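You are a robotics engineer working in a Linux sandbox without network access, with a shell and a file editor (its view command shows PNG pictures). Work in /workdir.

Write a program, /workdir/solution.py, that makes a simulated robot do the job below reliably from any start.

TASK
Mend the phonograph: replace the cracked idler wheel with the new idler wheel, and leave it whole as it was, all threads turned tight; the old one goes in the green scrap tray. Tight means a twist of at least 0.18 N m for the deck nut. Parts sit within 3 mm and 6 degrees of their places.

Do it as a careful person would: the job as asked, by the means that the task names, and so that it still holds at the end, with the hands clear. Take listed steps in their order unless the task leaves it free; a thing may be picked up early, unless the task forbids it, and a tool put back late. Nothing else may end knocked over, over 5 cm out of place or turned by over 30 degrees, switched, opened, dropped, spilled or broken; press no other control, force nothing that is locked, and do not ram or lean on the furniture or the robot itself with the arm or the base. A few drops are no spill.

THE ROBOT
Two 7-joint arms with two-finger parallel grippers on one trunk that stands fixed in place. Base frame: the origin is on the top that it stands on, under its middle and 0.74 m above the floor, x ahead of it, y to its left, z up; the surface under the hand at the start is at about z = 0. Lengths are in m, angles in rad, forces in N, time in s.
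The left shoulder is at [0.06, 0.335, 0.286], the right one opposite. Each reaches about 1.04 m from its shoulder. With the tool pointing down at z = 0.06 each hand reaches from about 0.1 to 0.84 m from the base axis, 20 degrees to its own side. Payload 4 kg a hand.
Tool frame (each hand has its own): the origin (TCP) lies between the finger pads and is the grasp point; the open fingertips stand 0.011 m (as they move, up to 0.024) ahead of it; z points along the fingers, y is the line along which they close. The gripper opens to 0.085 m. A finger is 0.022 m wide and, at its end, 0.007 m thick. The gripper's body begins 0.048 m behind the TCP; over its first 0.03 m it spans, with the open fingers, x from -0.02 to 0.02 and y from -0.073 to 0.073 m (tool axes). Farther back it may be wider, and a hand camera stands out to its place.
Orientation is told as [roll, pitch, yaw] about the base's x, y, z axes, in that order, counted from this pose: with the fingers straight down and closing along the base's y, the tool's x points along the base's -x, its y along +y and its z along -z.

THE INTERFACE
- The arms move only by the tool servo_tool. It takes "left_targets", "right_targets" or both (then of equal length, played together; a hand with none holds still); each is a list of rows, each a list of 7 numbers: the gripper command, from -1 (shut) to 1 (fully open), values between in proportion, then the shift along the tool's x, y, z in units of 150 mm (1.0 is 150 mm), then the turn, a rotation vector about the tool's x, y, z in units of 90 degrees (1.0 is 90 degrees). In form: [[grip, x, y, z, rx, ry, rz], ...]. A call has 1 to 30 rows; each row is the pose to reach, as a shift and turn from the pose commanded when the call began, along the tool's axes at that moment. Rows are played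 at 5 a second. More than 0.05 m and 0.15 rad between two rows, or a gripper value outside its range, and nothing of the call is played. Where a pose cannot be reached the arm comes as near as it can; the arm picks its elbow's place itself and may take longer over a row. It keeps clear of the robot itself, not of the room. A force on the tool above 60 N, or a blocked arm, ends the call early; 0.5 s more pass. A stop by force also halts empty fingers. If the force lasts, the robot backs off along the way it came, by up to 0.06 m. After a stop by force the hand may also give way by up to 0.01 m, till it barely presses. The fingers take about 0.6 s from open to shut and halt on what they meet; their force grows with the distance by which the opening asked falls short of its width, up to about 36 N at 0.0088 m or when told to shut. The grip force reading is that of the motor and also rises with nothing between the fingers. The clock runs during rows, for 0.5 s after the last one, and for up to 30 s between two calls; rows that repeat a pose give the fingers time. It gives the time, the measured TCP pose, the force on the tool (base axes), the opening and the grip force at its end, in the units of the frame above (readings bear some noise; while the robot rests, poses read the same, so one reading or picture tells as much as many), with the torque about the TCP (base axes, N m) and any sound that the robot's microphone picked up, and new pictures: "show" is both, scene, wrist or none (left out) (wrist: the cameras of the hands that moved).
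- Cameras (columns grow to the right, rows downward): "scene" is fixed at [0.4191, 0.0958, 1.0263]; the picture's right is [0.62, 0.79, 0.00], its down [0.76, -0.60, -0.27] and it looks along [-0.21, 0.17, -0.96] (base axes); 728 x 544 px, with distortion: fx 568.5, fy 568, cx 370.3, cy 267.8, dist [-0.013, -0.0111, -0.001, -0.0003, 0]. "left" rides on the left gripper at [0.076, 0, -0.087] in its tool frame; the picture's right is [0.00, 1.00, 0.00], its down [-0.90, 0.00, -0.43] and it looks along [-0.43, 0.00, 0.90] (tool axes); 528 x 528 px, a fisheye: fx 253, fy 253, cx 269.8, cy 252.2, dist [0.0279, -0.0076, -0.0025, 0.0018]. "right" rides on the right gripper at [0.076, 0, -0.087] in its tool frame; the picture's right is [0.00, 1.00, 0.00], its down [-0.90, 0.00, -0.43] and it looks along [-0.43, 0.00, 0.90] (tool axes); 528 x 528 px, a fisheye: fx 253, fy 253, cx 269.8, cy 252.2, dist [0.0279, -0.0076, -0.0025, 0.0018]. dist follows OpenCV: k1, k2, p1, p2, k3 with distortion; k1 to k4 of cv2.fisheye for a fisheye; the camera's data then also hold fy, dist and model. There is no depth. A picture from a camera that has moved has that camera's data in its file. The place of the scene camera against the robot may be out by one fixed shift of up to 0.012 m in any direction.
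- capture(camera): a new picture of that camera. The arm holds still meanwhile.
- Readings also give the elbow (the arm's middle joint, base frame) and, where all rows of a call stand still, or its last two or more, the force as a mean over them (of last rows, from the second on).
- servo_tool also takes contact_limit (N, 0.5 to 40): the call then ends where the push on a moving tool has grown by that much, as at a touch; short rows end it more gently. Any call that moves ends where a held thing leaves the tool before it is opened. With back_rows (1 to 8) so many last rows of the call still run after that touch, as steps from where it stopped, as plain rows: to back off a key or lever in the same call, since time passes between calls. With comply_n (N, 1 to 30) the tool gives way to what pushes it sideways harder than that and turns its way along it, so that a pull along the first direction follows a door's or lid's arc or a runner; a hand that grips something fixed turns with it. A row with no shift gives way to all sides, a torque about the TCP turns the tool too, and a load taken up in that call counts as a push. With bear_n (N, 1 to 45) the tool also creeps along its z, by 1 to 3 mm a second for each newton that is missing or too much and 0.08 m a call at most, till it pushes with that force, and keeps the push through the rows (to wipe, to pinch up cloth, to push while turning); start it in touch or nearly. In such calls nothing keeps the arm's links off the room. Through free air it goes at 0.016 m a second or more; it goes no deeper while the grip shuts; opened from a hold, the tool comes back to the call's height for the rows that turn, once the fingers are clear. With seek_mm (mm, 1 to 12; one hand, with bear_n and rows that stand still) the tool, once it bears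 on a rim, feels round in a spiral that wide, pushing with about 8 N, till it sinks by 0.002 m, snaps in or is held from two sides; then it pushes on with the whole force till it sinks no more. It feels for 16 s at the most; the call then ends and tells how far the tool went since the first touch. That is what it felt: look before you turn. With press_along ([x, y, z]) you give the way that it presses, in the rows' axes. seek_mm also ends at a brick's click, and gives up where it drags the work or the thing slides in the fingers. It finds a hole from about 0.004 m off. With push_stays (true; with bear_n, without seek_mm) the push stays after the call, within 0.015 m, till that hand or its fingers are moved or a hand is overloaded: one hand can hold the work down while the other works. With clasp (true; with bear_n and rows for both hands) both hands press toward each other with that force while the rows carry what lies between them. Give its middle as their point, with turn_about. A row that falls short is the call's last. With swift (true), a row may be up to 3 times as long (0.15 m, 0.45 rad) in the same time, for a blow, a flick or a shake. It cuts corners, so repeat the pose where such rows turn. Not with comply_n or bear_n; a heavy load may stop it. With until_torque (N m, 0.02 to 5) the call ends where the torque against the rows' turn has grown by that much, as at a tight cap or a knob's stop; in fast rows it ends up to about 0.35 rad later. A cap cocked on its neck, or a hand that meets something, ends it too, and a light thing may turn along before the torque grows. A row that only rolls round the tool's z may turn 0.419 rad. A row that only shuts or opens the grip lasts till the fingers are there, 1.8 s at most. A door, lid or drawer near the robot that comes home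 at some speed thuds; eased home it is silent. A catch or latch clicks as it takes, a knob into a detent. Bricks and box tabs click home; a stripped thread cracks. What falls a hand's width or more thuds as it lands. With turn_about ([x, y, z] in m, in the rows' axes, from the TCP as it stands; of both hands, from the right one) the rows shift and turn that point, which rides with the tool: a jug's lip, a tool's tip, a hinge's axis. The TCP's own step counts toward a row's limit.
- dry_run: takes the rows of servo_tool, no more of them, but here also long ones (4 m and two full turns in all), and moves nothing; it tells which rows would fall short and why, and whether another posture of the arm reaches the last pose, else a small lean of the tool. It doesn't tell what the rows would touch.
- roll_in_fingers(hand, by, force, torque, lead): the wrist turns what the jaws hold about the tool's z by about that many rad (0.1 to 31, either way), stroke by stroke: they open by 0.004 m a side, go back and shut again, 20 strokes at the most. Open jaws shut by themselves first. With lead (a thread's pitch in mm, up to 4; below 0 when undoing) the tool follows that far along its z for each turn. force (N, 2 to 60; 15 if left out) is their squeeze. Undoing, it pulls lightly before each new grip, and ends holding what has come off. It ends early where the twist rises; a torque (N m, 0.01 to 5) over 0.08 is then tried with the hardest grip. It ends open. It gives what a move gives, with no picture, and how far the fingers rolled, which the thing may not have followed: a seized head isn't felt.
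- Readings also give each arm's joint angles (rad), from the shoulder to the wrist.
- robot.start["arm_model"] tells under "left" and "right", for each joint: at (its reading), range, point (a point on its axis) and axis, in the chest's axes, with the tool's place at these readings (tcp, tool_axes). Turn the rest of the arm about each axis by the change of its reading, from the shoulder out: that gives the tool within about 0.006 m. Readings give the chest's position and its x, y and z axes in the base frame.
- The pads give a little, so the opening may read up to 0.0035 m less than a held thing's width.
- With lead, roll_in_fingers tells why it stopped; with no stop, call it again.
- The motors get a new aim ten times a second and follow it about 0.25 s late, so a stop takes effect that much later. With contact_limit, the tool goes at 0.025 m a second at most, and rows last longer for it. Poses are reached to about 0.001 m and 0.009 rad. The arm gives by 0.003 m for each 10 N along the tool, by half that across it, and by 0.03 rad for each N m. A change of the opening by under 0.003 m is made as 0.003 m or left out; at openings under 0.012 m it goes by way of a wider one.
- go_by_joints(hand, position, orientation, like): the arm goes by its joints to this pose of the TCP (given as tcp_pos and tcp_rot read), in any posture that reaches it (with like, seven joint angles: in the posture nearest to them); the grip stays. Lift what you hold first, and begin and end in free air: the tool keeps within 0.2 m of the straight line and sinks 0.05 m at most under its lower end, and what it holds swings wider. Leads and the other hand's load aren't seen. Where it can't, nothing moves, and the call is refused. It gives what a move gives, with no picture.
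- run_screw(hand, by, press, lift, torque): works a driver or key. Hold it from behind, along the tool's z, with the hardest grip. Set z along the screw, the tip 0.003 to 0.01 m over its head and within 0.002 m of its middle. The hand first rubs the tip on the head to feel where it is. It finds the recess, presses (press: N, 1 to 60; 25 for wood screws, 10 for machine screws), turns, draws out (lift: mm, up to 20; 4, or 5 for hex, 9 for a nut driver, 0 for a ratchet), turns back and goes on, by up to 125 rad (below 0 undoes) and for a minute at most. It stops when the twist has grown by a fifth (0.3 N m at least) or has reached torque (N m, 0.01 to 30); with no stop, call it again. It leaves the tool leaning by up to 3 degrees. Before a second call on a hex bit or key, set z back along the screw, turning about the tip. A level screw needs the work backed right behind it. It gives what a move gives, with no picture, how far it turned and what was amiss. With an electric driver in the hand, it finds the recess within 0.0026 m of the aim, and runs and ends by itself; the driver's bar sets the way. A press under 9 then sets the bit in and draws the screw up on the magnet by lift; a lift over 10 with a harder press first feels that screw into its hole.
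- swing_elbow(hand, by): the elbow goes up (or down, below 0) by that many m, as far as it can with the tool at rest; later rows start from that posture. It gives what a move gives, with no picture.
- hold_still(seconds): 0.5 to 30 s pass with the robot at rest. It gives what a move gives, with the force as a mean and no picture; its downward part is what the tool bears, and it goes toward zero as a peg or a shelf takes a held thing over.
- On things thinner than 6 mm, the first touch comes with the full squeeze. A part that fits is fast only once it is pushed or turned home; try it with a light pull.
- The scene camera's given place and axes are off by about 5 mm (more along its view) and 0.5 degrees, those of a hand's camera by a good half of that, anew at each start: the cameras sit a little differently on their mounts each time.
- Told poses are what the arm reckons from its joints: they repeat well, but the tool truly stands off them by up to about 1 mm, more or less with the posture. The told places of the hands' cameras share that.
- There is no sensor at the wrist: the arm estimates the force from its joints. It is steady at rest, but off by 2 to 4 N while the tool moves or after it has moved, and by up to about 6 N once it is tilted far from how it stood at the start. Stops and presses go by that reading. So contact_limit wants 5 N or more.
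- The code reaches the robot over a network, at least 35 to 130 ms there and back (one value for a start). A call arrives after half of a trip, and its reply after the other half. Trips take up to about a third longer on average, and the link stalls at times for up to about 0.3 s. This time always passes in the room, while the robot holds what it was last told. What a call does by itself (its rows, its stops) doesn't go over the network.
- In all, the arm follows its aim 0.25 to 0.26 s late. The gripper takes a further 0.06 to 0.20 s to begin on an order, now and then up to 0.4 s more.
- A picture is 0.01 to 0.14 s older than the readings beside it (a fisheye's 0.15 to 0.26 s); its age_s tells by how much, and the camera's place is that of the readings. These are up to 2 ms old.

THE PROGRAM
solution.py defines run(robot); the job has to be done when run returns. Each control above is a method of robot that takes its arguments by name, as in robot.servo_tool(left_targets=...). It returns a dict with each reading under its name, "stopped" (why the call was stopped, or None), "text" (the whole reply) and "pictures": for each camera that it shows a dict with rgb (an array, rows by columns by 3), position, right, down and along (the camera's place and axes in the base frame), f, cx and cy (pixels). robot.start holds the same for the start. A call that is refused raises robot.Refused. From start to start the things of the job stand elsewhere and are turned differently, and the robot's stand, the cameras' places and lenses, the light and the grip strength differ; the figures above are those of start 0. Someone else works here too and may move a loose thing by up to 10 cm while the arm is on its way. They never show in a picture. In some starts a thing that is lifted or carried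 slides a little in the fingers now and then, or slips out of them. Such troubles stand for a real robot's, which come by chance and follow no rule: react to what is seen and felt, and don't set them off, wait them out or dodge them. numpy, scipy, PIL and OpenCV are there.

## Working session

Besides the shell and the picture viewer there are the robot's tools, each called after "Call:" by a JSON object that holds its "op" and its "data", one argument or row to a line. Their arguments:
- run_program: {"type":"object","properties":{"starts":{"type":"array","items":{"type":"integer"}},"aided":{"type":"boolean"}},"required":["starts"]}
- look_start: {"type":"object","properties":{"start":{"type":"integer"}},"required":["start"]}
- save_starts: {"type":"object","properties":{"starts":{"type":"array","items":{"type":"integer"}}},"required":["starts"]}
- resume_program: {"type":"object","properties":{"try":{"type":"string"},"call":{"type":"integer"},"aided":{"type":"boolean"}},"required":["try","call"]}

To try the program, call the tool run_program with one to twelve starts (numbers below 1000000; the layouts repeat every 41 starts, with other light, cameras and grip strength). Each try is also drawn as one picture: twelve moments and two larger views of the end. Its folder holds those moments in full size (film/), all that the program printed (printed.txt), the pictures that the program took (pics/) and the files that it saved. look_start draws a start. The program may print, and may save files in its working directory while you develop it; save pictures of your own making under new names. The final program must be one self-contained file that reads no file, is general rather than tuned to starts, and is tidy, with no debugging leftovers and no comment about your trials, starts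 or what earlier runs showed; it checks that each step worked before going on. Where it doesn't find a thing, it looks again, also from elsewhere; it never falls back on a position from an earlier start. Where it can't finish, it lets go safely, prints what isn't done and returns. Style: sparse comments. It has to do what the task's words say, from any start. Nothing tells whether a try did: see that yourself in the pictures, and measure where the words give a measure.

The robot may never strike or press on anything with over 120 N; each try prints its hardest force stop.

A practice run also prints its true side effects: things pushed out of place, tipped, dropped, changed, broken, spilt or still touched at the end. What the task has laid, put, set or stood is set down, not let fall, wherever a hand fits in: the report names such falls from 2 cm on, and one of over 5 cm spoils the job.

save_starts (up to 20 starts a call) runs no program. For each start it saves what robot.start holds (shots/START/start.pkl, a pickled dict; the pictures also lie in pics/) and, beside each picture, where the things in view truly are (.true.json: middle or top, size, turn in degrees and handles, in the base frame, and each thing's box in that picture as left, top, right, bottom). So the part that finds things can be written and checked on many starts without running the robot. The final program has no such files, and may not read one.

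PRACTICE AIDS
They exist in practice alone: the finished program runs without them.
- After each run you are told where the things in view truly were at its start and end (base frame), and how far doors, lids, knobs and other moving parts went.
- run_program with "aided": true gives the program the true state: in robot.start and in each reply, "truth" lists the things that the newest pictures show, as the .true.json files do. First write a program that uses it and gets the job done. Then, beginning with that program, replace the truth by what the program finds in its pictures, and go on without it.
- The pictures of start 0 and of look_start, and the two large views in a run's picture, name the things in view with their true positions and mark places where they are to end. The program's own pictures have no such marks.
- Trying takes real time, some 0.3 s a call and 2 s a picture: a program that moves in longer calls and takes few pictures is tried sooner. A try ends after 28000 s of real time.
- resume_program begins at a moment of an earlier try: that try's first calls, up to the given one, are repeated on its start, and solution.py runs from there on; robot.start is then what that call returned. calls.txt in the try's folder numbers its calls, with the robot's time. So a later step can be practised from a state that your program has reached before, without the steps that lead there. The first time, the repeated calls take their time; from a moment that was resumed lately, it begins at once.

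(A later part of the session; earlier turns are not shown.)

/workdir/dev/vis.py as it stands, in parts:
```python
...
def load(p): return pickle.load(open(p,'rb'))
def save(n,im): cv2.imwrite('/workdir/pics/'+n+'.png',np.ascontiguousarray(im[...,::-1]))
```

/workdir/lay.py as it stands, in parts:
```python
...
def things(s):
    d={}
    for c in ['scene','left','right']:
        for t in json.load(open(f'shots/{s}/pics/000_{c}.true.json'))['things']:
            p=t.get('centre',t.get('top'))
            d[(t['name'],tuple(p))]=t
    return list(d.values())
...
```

```bash
cd /workdir && ls && ls dev runs && cat dev/base.py dev/kin.py dev/vis.py dev/world.py
```

```text
dev
lay.py
pics
runs
shots
solution.py
start0
tab.py
dev:
base.py
e1.py
e10.py
e11.py
e12.py
e2.py
e3.py
e4.py
e5.py
e6.py
e7.py
e8.py
e9.py
kin.py
vis.py
world.py

runs:
004_start3
005_start3
006_start3
007_start3
008_start3
009_start3
010_start3
011_start3
012_start3
013_start3
014_start3
015_start0
015_start1
015_start10
015_start16
015_start21
015_start26
015_start29
015_start34
015_start38
015_start4
015_start6
015_start9
import numpy as np, cv2, pickle
from scipy.spatial.transform import Rotation as Rot
R0 = np.diag([-1.0, 1.0, -1.0])
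def rpy2R(rpy): return Rot.from_euler('xyz', rpy).as_matrix() @ R0
def R2rpy(R): return Rot.from_matrix(R @ R0).as_euler('xyz')
def down(yaw): return rpy2R([0,0,yaw])
class X:
    def __init__(s, robot):
        s.r = robot; s.last = robot.start; s.grip={'left':1.0,'right':1.0}; s.n=0
        s.cmd={h:s.pose(h) for h in ('left','right')}
    def pose(s,h): return np.array(s.last[h+'_tcp_pos']), rpy2R(s.last[h+'_tcp_rot'])
    def log(s,tag,h):
        L=s.last
        print(tag,'t',L.get('time_s'),'pos',L[h+'_tcp_pos'],'rot',L[h+'_tcp_rot'],'F',L[h+'_ft_force'],'T',L[h+'_wrist_torque'],'w',L[h+'_grip_width'],'gf',L[h+'_grasp_force'],'q',L[h+'_joint angles'],'stop',L['stopped'])
    def call(s,name,**kw):
        r=getattr(s.r,name)(**kw)
        s.last={**s.last,**r}
        return r
    def move(s,h,p=None,R=None,grip=None,step=0.04,astep=0.13,hold=0,**kw):
        p0,Ra=s.cmd[h]
        p=p0 if p is None else np.array(p,float); R=Ra if R is None else R
        if grip is not None: s.grip[h]=grip
        rv=Rot.from_matrix(Ra.T@R).as_rotvec()
        n=int(max(1,np.ceil(np.linalg.norm(p-p0)/step),np.ceil(np.linalg.norm(rv)/astep)))
        poses=[(p0+(p-p0)*k/n,Ra@Rot.from_rotvec(rv*k/n).as_matrix()) for k in range(1,n+1)]+[(p,R)]*hold
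        for i in range(0,len(poses),30):
            pc,Rc=s.cmd[h]
            rows=[[s.grip[h],*(Rc.T@(q-pc)/0.15),*(Rot.from_matrix(Rc.T@Q).as_rotvec()/(np.pi/2))] for q,Q in poses[i:i+30]]
            r=s.call('servo_tool',**{h+'_targets':[[float(v) for v in w] for w in rows]},**kw)
            s.cmd[h]=poses[min(i+29,len(poses)-1)]
            if r['stopped'] or 'out of reach' in r['text'] or np.linalg.norm(s.pose(h)[0]-s.cmd[h][0])>0.012:
                s.cmd[h]=s.pose(h); break
        return r
    def goj(s,h,p,R,**kw):
        r=s.call('go_by_joints',hand=h,position=[float(v) for v in p],orientation=[float(v) for v in R2rpy(R)],**kw)
        s.cmd[h]=(np.array(p,float),R); return r
    def snap(s,c,name=None):
        r=s.r.capture(camera=c)
        pic=r['pictures'][c]
        s.n+=1
        pickle.dump({**pic,'truth':r.get('truth'),'read':{k:v for k,v in s.last.items() if k not in('pictures','arm_model')}},open(f'{name or s.n}.pkl','wb'))
        return pic
    def truth(s,name):
        return [t for t in s.r.start['truth'] if t['name']==name]
CAM=np.array([0.076,0,-0.087]); CAX=np.array([[0,1,0],[-0.903,0,-0.4295],[-0.4295,0,0.903]]).T
def cam_pose(c,along,downv):
    a=np.array(along,float);a/=np.linalg.norm(a); d=np.array(downv,float); d-=a*(d@a); d/=np.linalg.norm(d)
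    C=np.stack([np.cross(d,a),d,a],1); R=C@CAX.T
    R=Rot.from_matrix(R).as_matrix()
    return np.array(c)-R@CAM,R
def G(w): return float(np.clip(w/0.085*2-1,-1,1))
def tip(w): return 0.011+np.sqrt(0.0571**2-(w/2-0.005)**2)-0.0435
def extra(x):
    t=x.last['text'].split('\n')
    keep=[l for l in t if not l.startswith(('time_s','left_','right_','chest','left joints','right joints'))]
    keep=[l for l in keep if not l.startswith(('stopped in','stops so far'))]
    if keep: print('   >>',' | '.join(keep)[:400])
def fine(x,h,p,R=None):
    p=np.array(p,float)
    x.move(h,p,R,hold=1)
    for _ in range(2):
        e=p-x.pose(h)[0]
        if np.linalg.norm(e)<0.0004: break
        x.move(h,x.cmd[h][0]+e,hold=1)
def short(x,tag,h):
    L=x.last
    print(tag,L.get('time_s'),L[h+'_tcp_pos'],L[h+'_tcp_rot'],'F',L[h+'_ft_force'],'T',L[h+'_wrist_torque'],'w',L[h+'_grip_width'],'gf',L[h+'_grasp_force'],(L['stopped'] or '')[:70])
    extra(x)
def pick(x,h,c,ztip,w,zup,yaw=0,op=0.014):
    z=ztip+tip(w)
    x.move(h,[*x.cmd[h][0][:2],max(zup,x.cmd[h][0][2])])
    x.move(h,[*c,zup],down(yaw),grip=G(w+op))
    fine(x,h,[*c,z+0.025]); x.snap(h)
    x.move(h,x.cmd[h][0]-[0,0,0.025],contact_limit=8); short(x,'at',h)
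    x.move(h,grip=-1); short(x,'shut',h)
    return z
def lift(x,h,dz,zup):
    x.move(h,x.cmd[h][0]+[0,0,dz],step=0.003); short(x,'lift',h)
    x.move(h,[*x.cmd[h][0][:2],zup]); short(x,'up',h); x.snap(h)
def put(x,h,c,z,w,zup,yaw=0):
    x.move(h,[*c,zup],down(yaw)); x.move(h,[*c,z+0.012]); short(x,'over',h)
    x.move(h,[*c,z-0.006],step=0.002,contact_limit=6); short(x,'down',h); x.snap(h)
    x.move(h,grip=G(w+0.016)); x.move(h,[*c,z+0.04]); x.snap(h); x.move(h,[*c,zup])

def tr(x,h,names):
    x.snap(h); d=pickle.load(open(f'{x.n}.pkl','rb'))
    print('    ',x.n,[(t['name'][:12],t['centre'],t['yaw'],t['tilt']) for t in d['truth'] if any(n in t['name'] for n in names) and 'centre' in t])
def wiggle(x,h,amp=0.003):
    p=x.cmd[h][0].copy()
    for d in ([1,0,0],[-1,0,0],[0,1,0],[0,-1,0]):
        x.move(h,p+amp*np.array(d),step=0.002,hold=2); short(x,'  wig',h)
    x.move(h,p,step=0.002)

def trial(x,h,seat,zclear,offs,lim=8,depth=0.006):
    for o in offs:
        x.move(h,[*x.cmd[h][0][:2],zclear],step=0.004)
        fine(x,h,[seat[0]+o[0]/1e3,seat[1]+o[1]/1e3,zclear]); e=(x.pose(h)[0][:2]-seat[:2])*1e3
        x.move(h,x.cmd[h][0]-[0,0,depth],step=0.0015,contact_limit=lim)
        L=x.last; print('trial',o,e.round(1),'->',((x.pose(h)[0]-seat)*1e3).round(1),L[h+'_ft_force'],'stop' if L['stopped'] else 'IN')
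def roll(x,h,ang,step=0.41,hold=0,dz=0,**kw):
    n=int(np.ceil(abs(ang)/step)); p,R=x.cmd[h]
    rows=[]
    for k in list(range(1,n+1))+[n]*hold:
        rows.append([x.grip[h],0,0,dz*k/n/0.15,0,0,float(ang*k/n/(np.pi/2))])
    r=x.call('servo_tool',**{h+'_targets':rows},**kw)
    x.cmd[h]=(p+R[:,2]*dz,R@Rot.from_rotvec([0,0,ang]).as_matrix())
    if r['stopped'] or 'out of reach' in r['text']: x.cmd[h]=x.pose(h)
    return r
UP = np.array([0.0, 0.0, 1.0])
FLIP = np.diag([-1.0, 1.0, -1.0])
HANDS = ("left", "right")
SHOULDER = {"left": np.array([0.06, 0.33, 0.286]), "right": np.array([0.06, -0.33, 0.286])}
UPPER_ARM, FOREARM, WRIST = 0.4208, 0.3143, 0.3095
JOINT_LIMIT = np.array([3.05, 2.2, 3.05, 2.53, 3.05, 2.04, 3.05])
JOINT_SIGN = {"left": np.array([-1, 1, 1, 1, 1, 1, 1]), "right": np.array([1, 1, -1, 1, -1, 1, -1])}


def turn(axis, angle):
    angle = np.asarray(angle, float)
    c, s = np.cos(angle), np.sin(angle)
    i, j = (axis + 1) % 3, (axis + 2) % 3
    m = np.zeros(angle.shape + (3, 3))
    m[..., axis, axis] = 1
    m[..., i, i], m[..., i, j], m[..., j, i], m[..., j, j] = c, -s, s, c
    return m


def forward(hand, joints):
    q = np.asarray(joints, float) * JOINT_SIGN[hand]
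    r = turn(2, q[..., 0]) @ turn(1, q[..., 1])
    elbow = SHOULDER[hand] + UPPER_ARM * r[..., 2]
    r = r @ turn(2, q[..., 2]) @ turn(1, q[..., 3])
    wrist = elbow + FOREARM * r[..., 2]
    r = r @ turn(2, q[..., 4]) @ turn(1, q[..., 5]) @ turn(2, q[..., 6] + np.pi)
    return wrist + WRIST * r[..., 2], r, elbow, wrist


def inverse(hand, pos, rot):
    wrist = pos - WRIST * rot[..., 2]
    d = wrist - SHOULDER[hand]
    span = np.linalg.norm(d, axis=-1)
    azimuth = np.arctan2(d[..., 1], d[..., 0])
    bend = np.arccos(np.clip((span**2 - UPPER_ARM**2 - FOREARM**2) / (2 * UPPER_ARM * FOREARM), -1, 1))
    lift = np.arccos(d[..., 2] / span) - np.arctan2(FOREARM * np.sin(bend), UPPER_ARM + FOREARM * np.cos(bend))
    m = np.swapaxes(turn(2, azimuth) @ turn(1, lift + bend), -1, -2) @ rot @ turn(2, np.pi)
    side = np.where(m[..., 0, 2] < 0, -1, 1)
    q5 = np.arctan2(side * m[..., 1, 2], side * m[..., 0, 2])
    q6 = side * np.arccos(np.clip(m[..., 2, 2], -1, 1))
    m = np.swapaxes(turn(2, q5) @ turn(1, q6), -1, -2) @ m
    q7 = np.arctan2(m[..., 1, 0], m[..., 0, 0])
    return np.stack([azimuth, lift, 0 * lift, bend, q5, q6, q7], -1) * JOINT_SIGN[hand]
import numpy as np, cv2, pickle
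def project(pic,P):
    P=np.asarray(P,float); d=P-pic['position']
    x,y,z=d@pic['right'],d@pic['down'],d@pic['along']; k=pic['dist']
    if pic['model']=='fisheye':
        r=np.hypot(x,y)+1e-12; t=np.arctan2(r,z); t2=t*t
        s=t*(1+t2*(k[0]+t2*(k[1]+t2*(k[2]+t2*k[3]))))/r
        u,v=x*s,y*s
    else:
        a,b=x/z,y/z; r2=a*a+b*b; s=1+r2*(k[0]+r2*(k[1]+r2*k[4]))
        u=a*s+2*k[2]*a*b+k[3]*(r2+2*a*a); v=b*s+k[2]*(r2+2*b*b)+2*k[3]*a*b
    return np.stack([pic['f']*u+pic['cx'],pic['fy']*v+pic['cy']],-1)
def warp(pic,o,ex,ey,w,h,res):
    U,V=np.meshgrid((np.arange(int(w/res))+.5)*res-w/2,(np.arange(int(h/res))+.5)*res-h/2)
    P=np.array(o)+U[...,None]*np.array(ex)+V[...,None]*np.array(ey)
    m=project(pic,P).astype(np.float32)
    return cv2.remap(pic['rgb'],m[...,0],m[...,1],cv2.INTER_CUBIC)
def load(p): return pickle.load(open(p,'rb'))
def save(n,im): cv2.imwrite('/workdir/pics/'+n+'.png',np.ascontiguousarray(im[...,::-1]))
import json,pickle,numpy as np,sys
sys.path.insert(0,'/workdir')
from lay import things
def world(s):
    d={t['name']:t for t in things(s)}
    c=np.array(d['deck plate']['centre'][:2]); a=np.radians(d['deck plate']['yaw'])
    R=np.array([[np.cos(a),-np.sin(a)],[np.sin(a),np.cos(a)]])
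    return dict(c=c,yaw=a,n1=c+R@[-.087,.077],n2=c+R@[.087,-.077],pin=c+R@[.053,0],new=np.array(d['new idler wheel']['centre'][:2]),tray=np.array(d['green scrap tray']['top'][:2]),tray_yaw=np.radians(d['green scrap tray']['yaw']),leaf=d.get('leaflet'))
if __name__=='__main__':
    B={'L':np.array([.06,.33]),'R':np.array([.06,-.33])}
    for s in range(41):
        w=world(s); o=f'{s:2d} '
        for h in 'LR':
            o+=h+': '
            for k in ('c','n1','n2','pin','new','tray'):
                r=np.linalg.norm(w[k]-B[h]); o+=f"{r:.2f}{'*' if r<.255 or r>.70 else ' '}"
            o+='  '
        o+='pole: '+' '.join(f"{k}={np.linalg.norm(w[k]):.2f}" for k in ('c','n1','n2','pin','new','tray') if np.linalg.norm(w[k])<.19)
        print(o)
```

```bash
cd /workdir && cat dev/e12.py && ls runs/015_start0 runs/015_start0/pics && python3 dev/world.py
```

```text
def both(x,paths,**kw):
    n=max(len(p) for p in paths.values())
    for i in range(0,n,30):
        a={}
        for h,path in paths.items():
            path=list(path)+[path[-1]]*(n-len(path)); pc,Rc=x.cmd[h]
            a[h+'_targets']=[[float(v) for v in [x.grip[h],*(Rc.T@(q-pc)/0.15),*(Rot.from_matrix(Rc.T@Q).as_rotvec()/(np.pi/2))]] for q,Q in path[i:i+30]]
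            x.cmd[h]=path[min(i+29,n-1)]
        r=x.call('servo_tool',**a,**kw); extra(x)
        if r['stopped'] or 'out of reach' in r['text']:
            for h in paths: x.cmd[h]=x.pose(h)
            break
def line(a,b):
    rv=Rot.from_matrix(a[1].T@b[1]).as_rotvec(); n=int(max(1,np.ceil(np.linalg.norm(b[0]-a[0])/0.045),np.ceil(np.linalg.norm(rv)/0.14)))
    return [(a[0]+(b[0]-a[0])*k/n,a[1]@Rot.from_rotvec(rv*k/n).as_matrix()) for k in range(1,n+1)]
def run(robot):
    import time
    x=X(robot); tr0={t['name']:t for t in robot.start['truth']}
    S={'left':1,'right':-1}
    both(x,{h:line(x.cmd[h],(x.cmd[h][0]*[1,1,0]+[0,0,0.42],down(0)))+line((x.cmd[h][0]*[1,1,0]+[0,0,0.42],down(0)),(np.array([0.36,0.24*S[h],0.47]),down(0))) for h in HANDS})
    for h in HANDS: x.log('survey',h); x.snap(h,'survey_'+h)
    for h in HANDS:
        q=np.array([0,-0.1,0,0.75,0,1.6,0.0]); q[6]=np.sign(x.last[h+'_joint angles'][6])*1.2
        p,R,_,_=forward(h,q)
        try: x.goj(h,p,R,like=[float(v) for v in q]); x.log('idle',h); extra(x)
        except robot.Refused as e: print('refused',e)
        x.snap(h,'idle_'+h)
    x.snap('scene','scene')
    c=np.array(tr0['deck plate']['centre'][:2])
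    h=min(HANDS,key=lambda h:abs(np.linalg.norm(c-SHOULDER[h][:2])-0.48))
    az=np.arctan2(*(c-SHOULDER[h][:2])[::-1]); sg=np.sign(x.last[h+'_joint angles'][6])*JOINT_SIGN[h][6]
    p=np.array([*c,0.3]); R=down(az+np.pi-sg*1.6)
    if np.linalg.norm(c-SHOULDER[h][:2])>0.62: p[2]=0.2
    try: x.goj(h,p,R,like=[float(v) for v in inverse(h,p,R)]); x.log('over',h); print(inverse(h,p,R).round(2)); extra(x)
    except robot.Refused as e: print('refused',e); return
    x.snap(h,'c0')
    for i,(d,z) in enumerate([(-1.6,0.15),(0,0.15),(1.6,0.15),(1.6,0.2)]):
        x.move(h,[*c,z],down(az+np.pi+sg*d),hold=1); x.log('cal',h); extra(x); x.snap(h,f'c{i+1}')
runs/015_start0:
c0.pkl
c1.pkl
c2.pkl
c3.pkl
c4.pkl
calls.txt
film
film.png
idle_left.pkl
idle_right.pkl
pics
printed.txt
scene.pkl
solution.py
survey_left.pkl
survey_right.pkl

runs/015_start0/pics:
000_left.json
000_left.png
000_right.json
000_right.png
000_scene.json
000_scene.png
002_left.json
002_left.png
003_right.json
003_right.png
006_left.json
006_left.png
009_right.json
009_right.png
010_scene.json
010_scene.png
012_right.json
012_right.png
015_right.json
015_right.png
017_right.json
017_right.png
020_right.json
020_right.png
022_right.json
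022_right.png
 0 L: 0.29 0.25*0.35 0.28 0.42 0.20*  R: 0.54 0.45 0.63 0.59 0.24*0.79*  pole: new=0.10
 1 L: 0.65 0.76*0.54 0.61 0.71*0.44   R: 0.33 0.36 0.35 0.30 0.12*0.23*  pole: tray=0.13
 2 L: 0.55 0.63 0.48 0.49 0.60 0.30   R: 0.50 0.44 0.58 0.50 0.80*0.42   pole: 
 3 L: 0.39 0.51 0.28 0.35 0.61 0.34   R: 0.61 0.63 0.61 0.57 0.64 0.34   pole: tray=0.13
 4 L: 0.59 0.71*0.48 0.55 0.61 0.34   R: 0.52 0.54 0.51 0.48 0.73*0.58   pole: 
 5 L: 0.47 0.58 0.37 0.42 0.65 0.37   R: 0.52 0.49 0.57 0.50 0.68 0.31   pole: tray=0.15
 6 L: 0.49 0.46 0.54 0.54 0.16*0.74*  R: 0.30 0.42 0.18*0.26 0.51 0.26   pole: 
 7 L: 0.48 0.43 0.56 0.48 0.48 0.64   R: 0.31 0.26 0.38 0.36 0.18*0.59   pole: n1=0.18 new=0.16
 8 L: 0.48 0.59 0.38 0.43 0.65 0.18*  R: 0.69 0.70 0.70 0.65 0.67 0.63   pole: 
 9 L: 0.41 0.53 0.30 0.38 0.29 0.18*  R: 0.44 0.44 0.46 0.41 0.72*0.48   pole: tray=0.18
10 L: 0.35 0.24*0.46 0.40 0.58 0.55   R: 0.42 0.50 0.36 0.42 0.11*0.61   pole: 
11 L: 0.48 0.41 0.56 0.48 0.26 0.60   R: 0.27 0.26 0.33 0.32 0.45 0.57   pole: n1=0.14
12 L: 0.50 0.47 0.55 0.55 0.38 0.83*  R: 0.27 0.38 0.15*0.23*0.44 0.26   pole: 
13 L: 0.52 0.62 0.42 0.47 0.74*0.27   R: 0.56 0.54 0.60 0.54 0.71*0.42   pole: tray=0.18
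14 L: 0.43 0.53 0.36 0.38 0.68 0.41   R: 0.61 0.57 0.68 0.60 0.72*0.29   pole: 
15 L: 0.41 0.53 0.29 0.37 0.62 0.30   R: 0.51 0.52 0.52 0.48 0.68 0.37   pole: tray=0.13
16 L: 0.64 0.56 0.73*0.70 0.43 0.90*  R: 0.29 0.37 0.25*0.31 0.42 0.31   pole: 
17 L: 0.47 0.58 0.36 0.42 0.62 0.46   R: 0.61 0.61 0.63 0.58 0.53 0.31   pole: 
18 L: 0.50 0.61 0.39 0.47 0.67 0.27   R: 0.56 0.63 0.51 0.51 0.73*0.44   pole: 
19 L: 0.42 0.50 0.35 0.36 0.62 0.30   R: 0.60 0.53 0.67 0.59 0.72*0.39   pole: tray=0.16
20 L: 0.47 0.59 0.36 0.43 0.59 0.29   R: 0.58 0.61 0.58 0.54 0.46 0.39   pole: tray=0.15
21 L: 0.67 0.73*0.62 0.62 0.77*0.51   R: 0.22*0.15*0.32 0.23*0.12*0.16*  pole: tray=0.18
22 L: 0.54 0.48 0.61 0.59 0.35 0.80*  R: 0.29 0.40 0.19*0.27 0.43 0.26   pole: 
23 L: 0.57 0.68 0.45 0.54 0.68 0.35   R: 0.48 0.53 0.44 0.43 0.71*0.60   pole: 
24 L: 0.59 0.71*0.48 0.55 0.59 0.39   R: 0.49 0.52 0.48 0.44 0.71*0.58   pole: 
25 L: 0.48 0.60 0.37 0.45 0.63 0.20*  R: 0.42 0.45 0.42 0.38 0.61 0.47   pole: tray=0.18
26 L: 0.38 0.28 0.49 0.41 0.49 0.55   R: 0.32 0.38 0.30 0.35 0.18*0.53   pole: n1=0.12 new=0.15
27 L: 0.49 0.48 0.54 0.54 0.54 0.79*  R: 0.32 0.43 0.20*0.28 0.13*0.23*  pole: 
28 L: 0.48 0.59 0.39 0.43 0.67 0.32   R: 0.56 0.54 0.61 0.54 0.84*0.38   pole: tray=0.18
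29 L: 0.24*0.34 0.18*0.24*0.27 0.31   R: 0.70 0.80*0.60 0.65 0.90*0.39   pole: tray=0.19
30 L: 0.44 0.55 0.32 0.40 0.61 0.31   R: 0.63 0.68 0.60 0.58 0.78*0.37   pole: tray=0.14
31 L: 0.53 0.64 0.43 0.48 0.78*0.27   R: 0.56 0.54 0.60 0.54 0.69 0.40   pole: tray=0.14
32 L: 0.51 0.60 0.43 0.46 0.64 0.31   R: 0.50 0.45 0.56 0.49 0.79*0.38   pole: tray=0.15
33 L: 0.46 0.57 0.36 0.44 0.67 0.32   R: 0.57 0.64 0.51 0.51 0.51 0.37   pole: tray=0.15
34 L: 0.22*0.32 0.14*0.21*0.17*0.12*  R: 0.69 0.78*0.60 0.63 0.83*0.54   pole: 
35 L: 0.38 0.49 0.26 0.34 0.59 0.17*  R: 0.55 0.57 0.56 0.52 0.77*0.50   pole: 
36 L: 0.44 0.53 0.36 0.38 0.53 0.20*  R: 0.63 0.58 0.69 0.61 0.43 0.49   pole: 
37 L: 0.42 0.52 0.32 0.37 0.72*0.33   R: 0.66 0.65 0.69 0.63 0.78*0.36   pole: tray=0.16
38 L: 0.46 0.38 0.55 0.47 0.50 0.66   R: 0.25*0.28 0.28 0.29 0.18*0.45   pole: n1=0.10 new=0.16
39 L: 0.42 0.54 0.31 0.38 0.66 0.34   R: 0.66 0.68 0.66 0.62 0.55 0.38   pole: 
40 L: 0.45 0.55 0.36 0.44 0.63 0.28   R: 0.58 0.67 0.51 0.53 0.47 0.42   pole: tray=0.19
```

```bash
cd /workdir && cat > dev/v1.py <<'E'
import sys; sys.path.insert(0,'dev')
from vis import *
S=[0,1,4,6,9,10,16,21,26,29,34,38]
for g in range(3):
    rows=[]
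    for s in S[g*4:g*4+4]:
        ims=[load(f'runs/015_start{s}/{n}.pkl')['rgb'] for n in ('scene','survey_left','survey_right')]
        ims=[cv2.resize(i,(int(i.shape[1]*400/i.shape[0]),400),interpolation=cv2.INTER_AREA) for i in ims]
        r=np.hstack(ims); cv2.putText(r,str(s),(5,25),0,0.8,(255,0,255),2); rows.append(r)
    save(f'sv{g}',np.vstack(rows))
E
python3 dev/v1.py
```

```text
(no output)
```

View /workdir/pics/sv0.png

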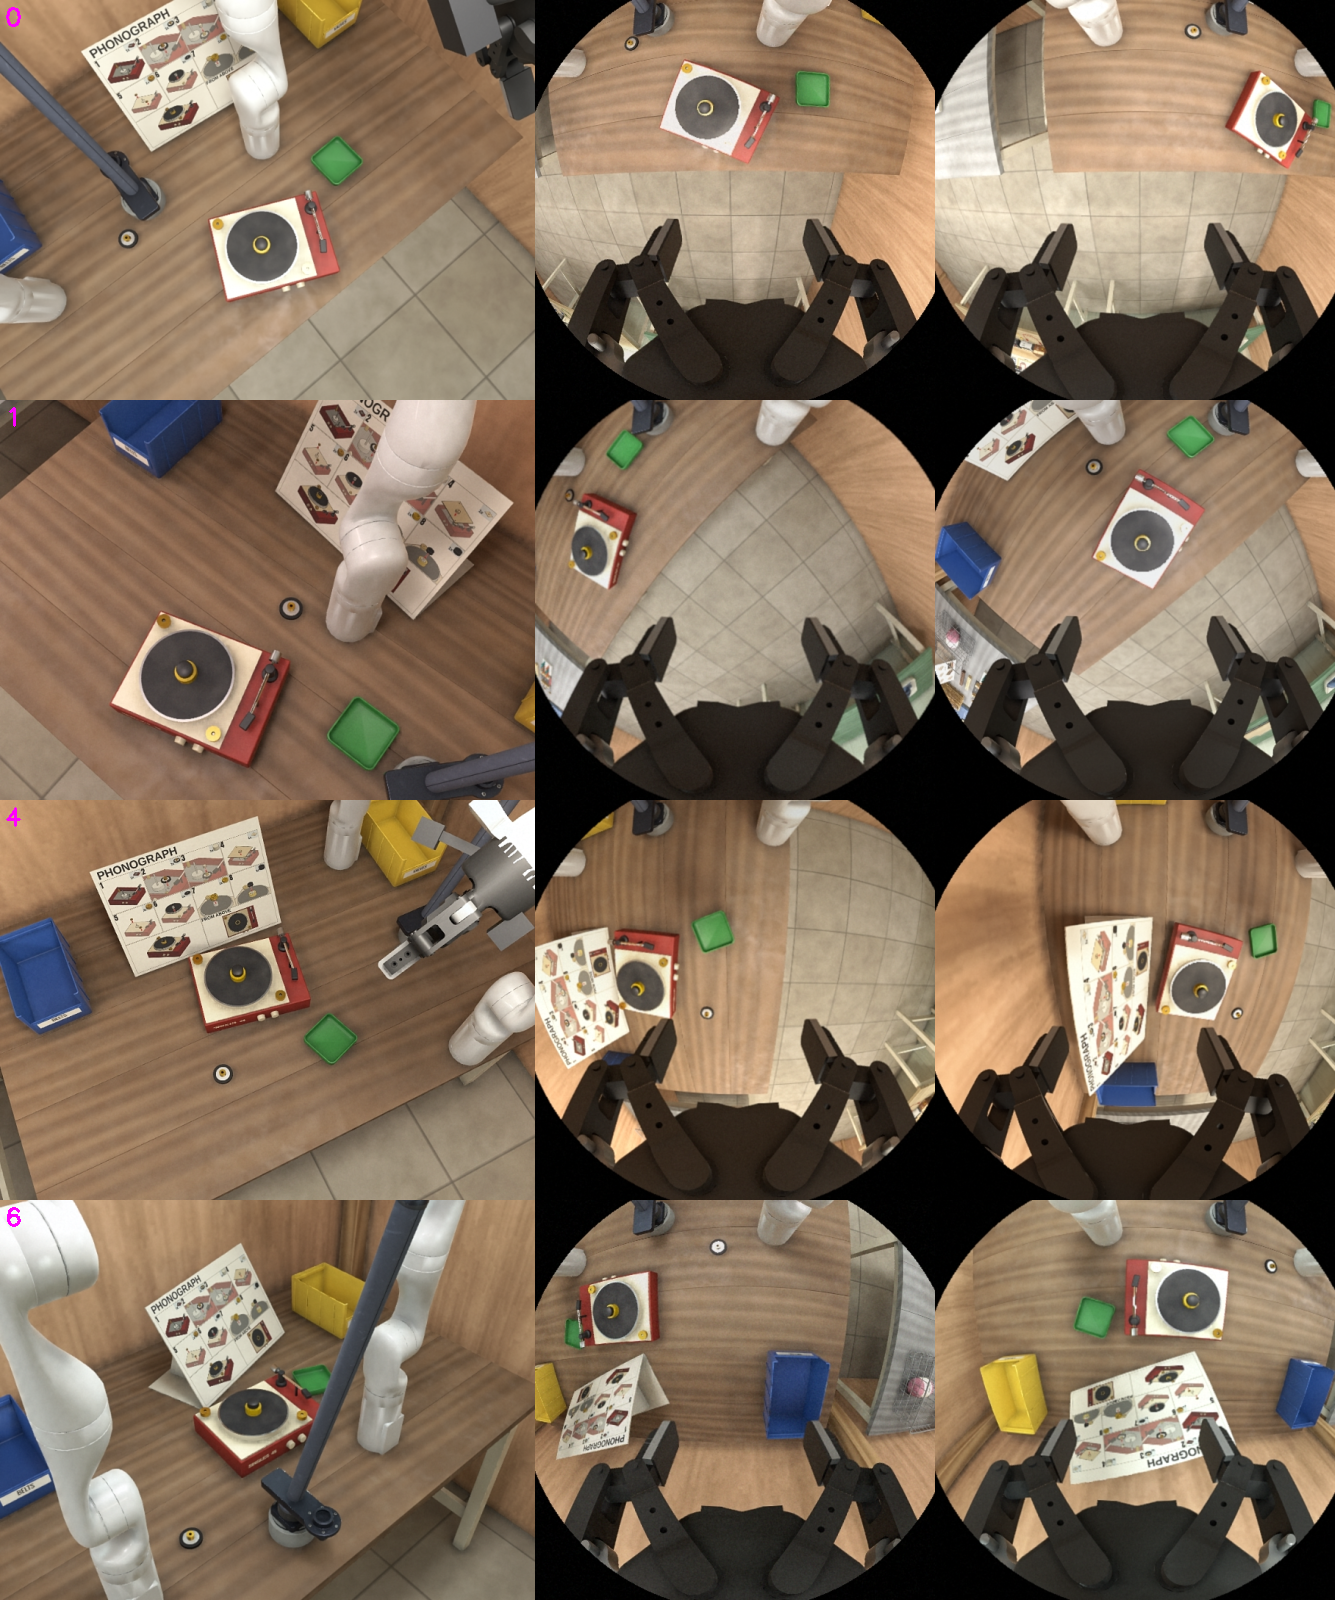

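```bash
cd /workdir && cat > dev/v1.py <<'E'
import sys; sys.path.insert(0,'dev')
from vis import *
S=[0,1,4,6,9,10,16,21,26,29,34,38]
for g in range(3):
    rows=[]
    for s in S[g*4:g*4+4]:
        ims=[load(f'runs/015_start{s}/{n}.pkl')['rgb'] for n in ('idle_left','idle_right','c0','c2')]
        ims=[cv2.resize(i,(int(i.shape[1]*380/i.shape[0]),380),interpolation=cv2.INTER_AREA) for i in ims]
        r=np.hstack(ims); cv2.putText(r,str(s),(5,25),0,0.8,(255,0,255),2); rows.append(r)
    save(f'id{g}',np.vstack(rows))
E
python3 dev/v1.py
```

```text
(no output)
```

View /workdir/pics/id1.png

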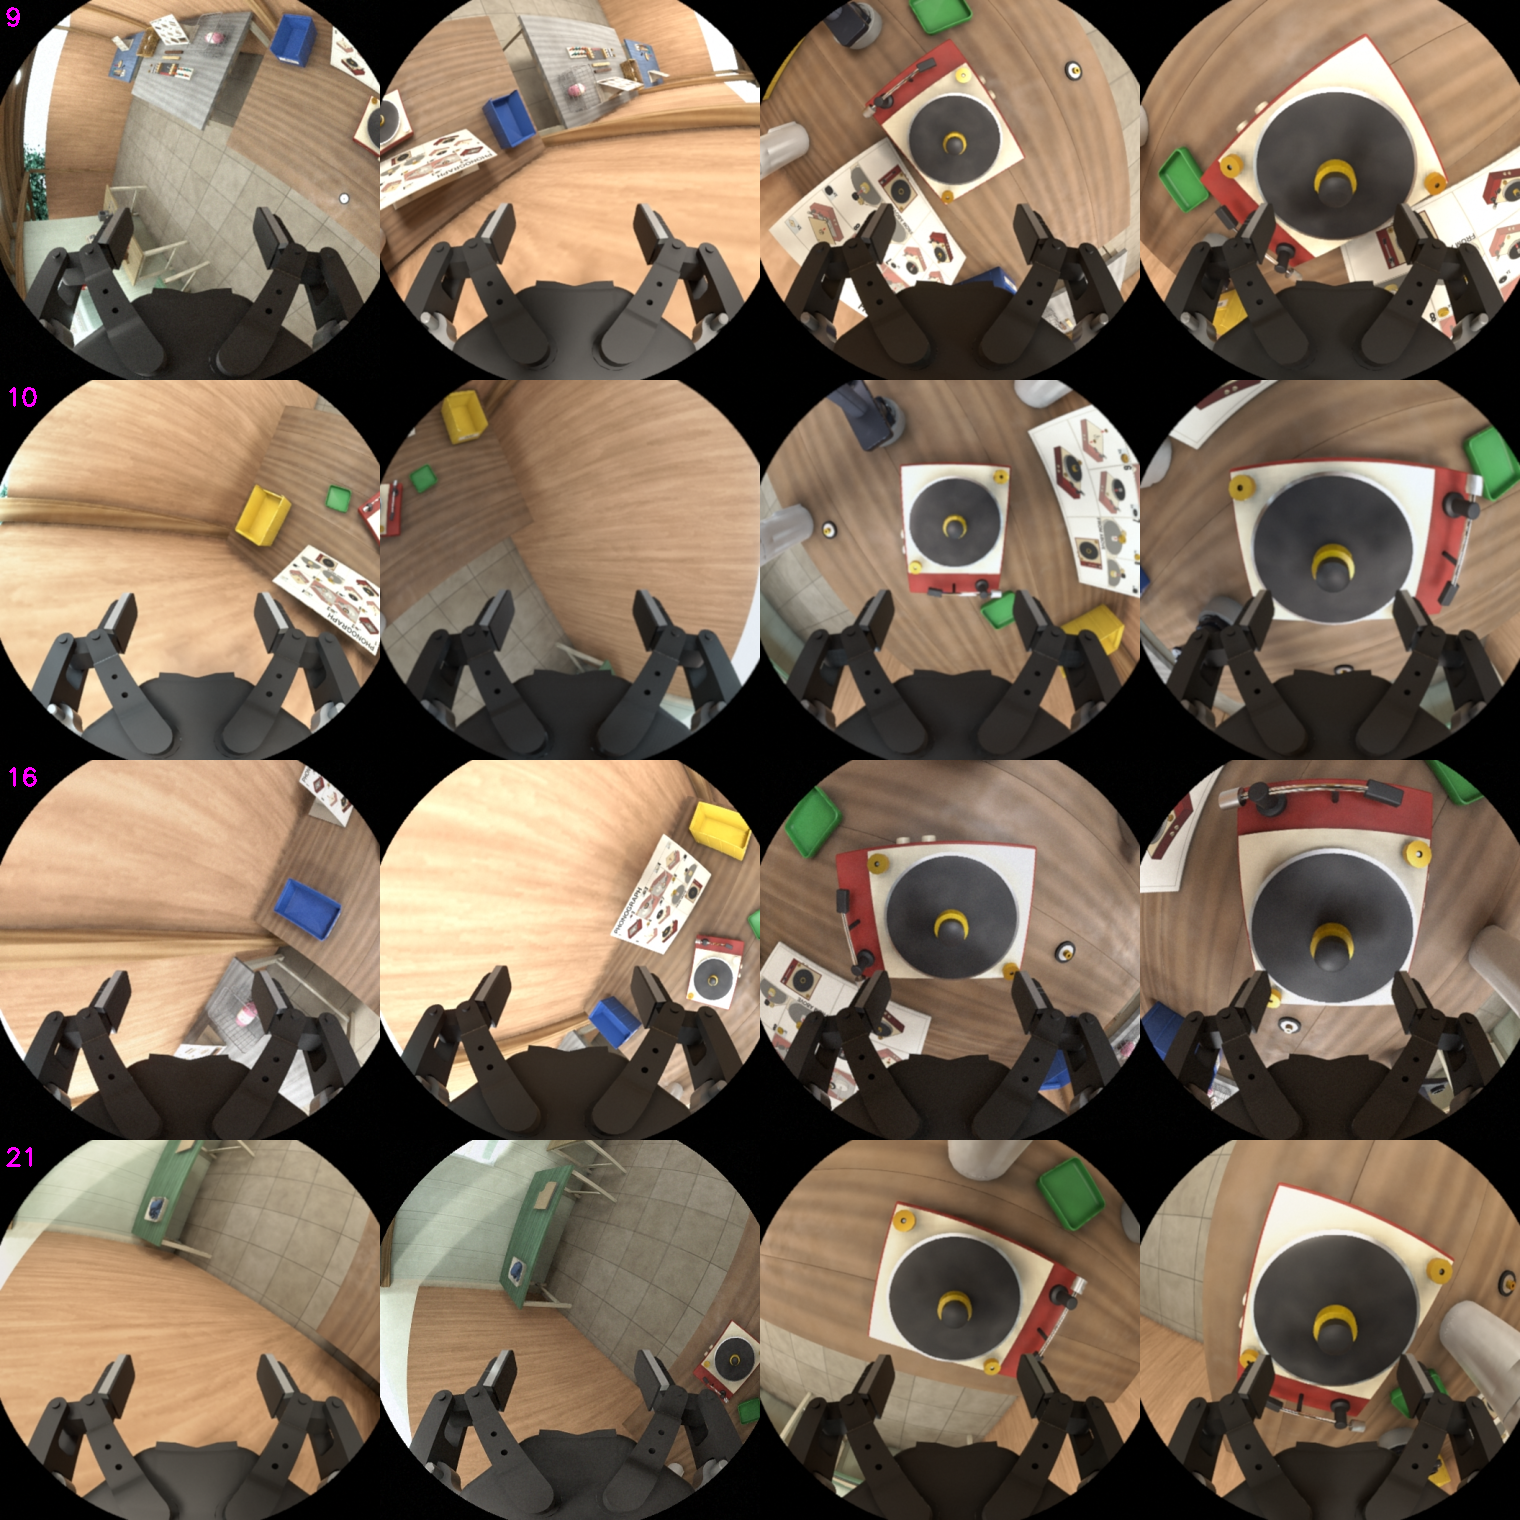

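```bash
cd /workdir && cat lay.py tab.py | head -80; python3 - <<'E'
import sys,json,glob
sys.path.insert(0,'.')
from lay import things
for t in things(4): print(t)
E
ls pics
```

```text
import json,pickle,numpy as np,cv2
def things(s):
    d={}
    for c in ['scene','left','right']:
        for t in json.load(open(f'shots/{s}/pics/000_{c}.true.json'))['things']:
            p=t.get('centre',t.get('top'))
            d[(t['name'],tuple(p))]=t
    return list(d.values())
if __name__=='__main__':
    tiles=[]
    names=set()
    for s in range(42):
        im=np.full((260,260,3),255,np.uint8)
        if s<41:
            P=lambda x,y:(int(130-y*150),int(190-x*150))
            for yy in (0,0.335,-0.335): cv2.circle(im,P(0.06 if yy else 0,yy),7,(0,0,0),1)
            for t in things(s):
                names.add(t['name'])
                p=t.get('centre',t.get('top')); a=np.radians(t['yaw']); sx,sy=t['size'][:2]
                R=np.array([[np.cos(a),-np.sin(a)],[np.sin(a),np.cos(a)]])
                pts=np.array([P(*(p[:2]+R@np.array([i*sx/2,j*sy/2]))) for i,j in ((1,1),(1,-1),(-1,-1),(-1,1))])
                col={'phonograph case':(0,0,255),'new idler wheel':(255,0,255),'scrap tray':(0,160,0),'green scrap tray':(0,160,0),'leaflet':(120,120,120),'parts bin':(255,0,0)}.get(t['name'],(0,180,220))
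                cv2.polylines(im,[pts],True,col,1)
            st=pickle.load(open(f'shots/{s}/start.pkl','rb'))
            for h in ('left','right'): cv2.drawMarker(im,P(*st[h+'_tcp_pos'][:2]),(0,0,0),cv2.MARKER_CROSS,6)
            cv2.putText(im,str(s),(3,15),0,.5,(0,0,0))
        cv2.rectangle(im,(0,0),(259,259),(0,0,0))
        tiles.append(im)
    cv2.imwrite('pics/lay.png',np.vstack([np.hstack(tiles[r*7:r*7+7]) for r in range(6)]))
    print(names)
    for s in range(41):
        d={t['name']:t for t in things(s)}
        g=lambda n:(d[n].get('centre',d[n].get('top'))[:2],d[n]['yaw']) if n in d else None
        print(s,'deck',g('deck plate'),'new',g('new idler wheel'),'tray',g('green scrap tray'),'leaf',g('leaflet'))
import json,pickle,numpy as np
for s in range(41):
    d={}
    for c in ['scene','left','right']:
        for t in json.load(open(f'shots/{s}/pics/000_{c}.true.json'))['things']:
            key=t['name']
            p=t.get('centre',t.get('top'))
            d.setdefault(key,{})[tuple(p)]=t
    st=pickle.load(open(f'shots/{s}/start.pkl','rb'))
    print(s,'L',st['left_tcp_pos'],st['left_tcp_rot'],'R',st['right_tcp_pos'],st['right_tcp_rot'], st['chest position'], st['pictures']['scene']['position'])
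    for k,v in d.items():
        for p,t in v.items():
            print('    ',k,p,t['size'],t['yaw'],t.get('foot_top_z'))
{'name': 'phonograph case', 'centre': [0.478, -0.055, 0.053], 'size': [0.27, 0.21, 0.105], 'yaw': 170.0, 'tilt': 0, 'foot_top_z': [0.0, 0.105], 'box': [288, 142, 431, 304]}
{'name': 'new idler wheel', 'centre': [0.634, 0.128, 0.009], 'size': [0.048, 0.048, 0.018], 'yaw': 150.0, 'tilt': 0, 'foot_top_z': [0.0, 0.018], 'box': [405, 279, 423, 298]}
{'name': 'deck plate', 'centre': [0.502, -0.064, 0.064], 'size': [0.21, 0.19, 0.018], 'yaw': 170.0, 'tilt': 0, 'foot_top_z': [0.055, 0.073], 'box': [292, 176, 420, 303]}
{'name': 'turntable platter', 'centre': [0.502, -0.064, 0.079], 'size': [0.17, 0.17, 0.034], 'yaw': 170.0, 'tilt': 0, 'foot_top_z': [0.062, 0.096], 'box': [310, 200, 403, 294]}
{'name': 'singles adaptor ring', 'centre': [0.502, -0.064, 0.086], 'size': [0.038, 0.038, 0.016], 'yaw': 170.0, 'tilt': 0, 'foot_top_z': [0.078, 0.094], 'box': [350, 242, 374, 266]}
{'name': 'deck nut', 'centre': [0.574, -0.155, 0.067], 'size': [0.026, 0.026, 0.015], 'yaw': 170.0, 'tilt': 0, 'foot_top_z': [0.059, 0.074], 'box': [298, 277, 313, 293]}
{'name': 'deck nut', 'centre': [0.43, 0.027, 0.067], 'size': [0.026, 0.026, 0.015], 'yaw': 170.0, 'tilt': 0, 'foot_top_z': [0.059, 0.074], 'box': [404, 205, 419, 220]}
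{'name': 'spindle cap', 'centre': [0.502, -0.064, 0.104], 'size': [0.029, 0.029, 0.015], 'yaw': 170.0, 'tilt': 0, 'foot_top_z': [0.096, 0.111], 'box': [356, 248, 374, 268]}
{'name': 'green scrap tray', 'top': [0.359, 0.164, 0.004], 'size': [0.088, 0.088], 'yaw': -160.0}
{'name': 'leaflet', 'centre': [0.522, -0.302, 0.133], 'size': [0.42, 0.193, 0.265], 'yaw': 178.0, 'tilt': 0, 'foot_top_z': [0.0, 0.265], 'box': [112, 121, 283, 428]}
{'name': 'scrap tray', 'centre': [0.359, 0.164, 0.011], 'size': [0.1, 0.1, 0.022], 'yaw': 20.0, 'tilt': 0, 'foot_top_z': [0.0, 0.022], 'box': [430, 141, 481, 208]}
a.png
id0.png
id1.png
id2.png
lay.png
m0.png
m1.png
m2.png
m3.png
sv0.png
sv1.png
sv2.png
```

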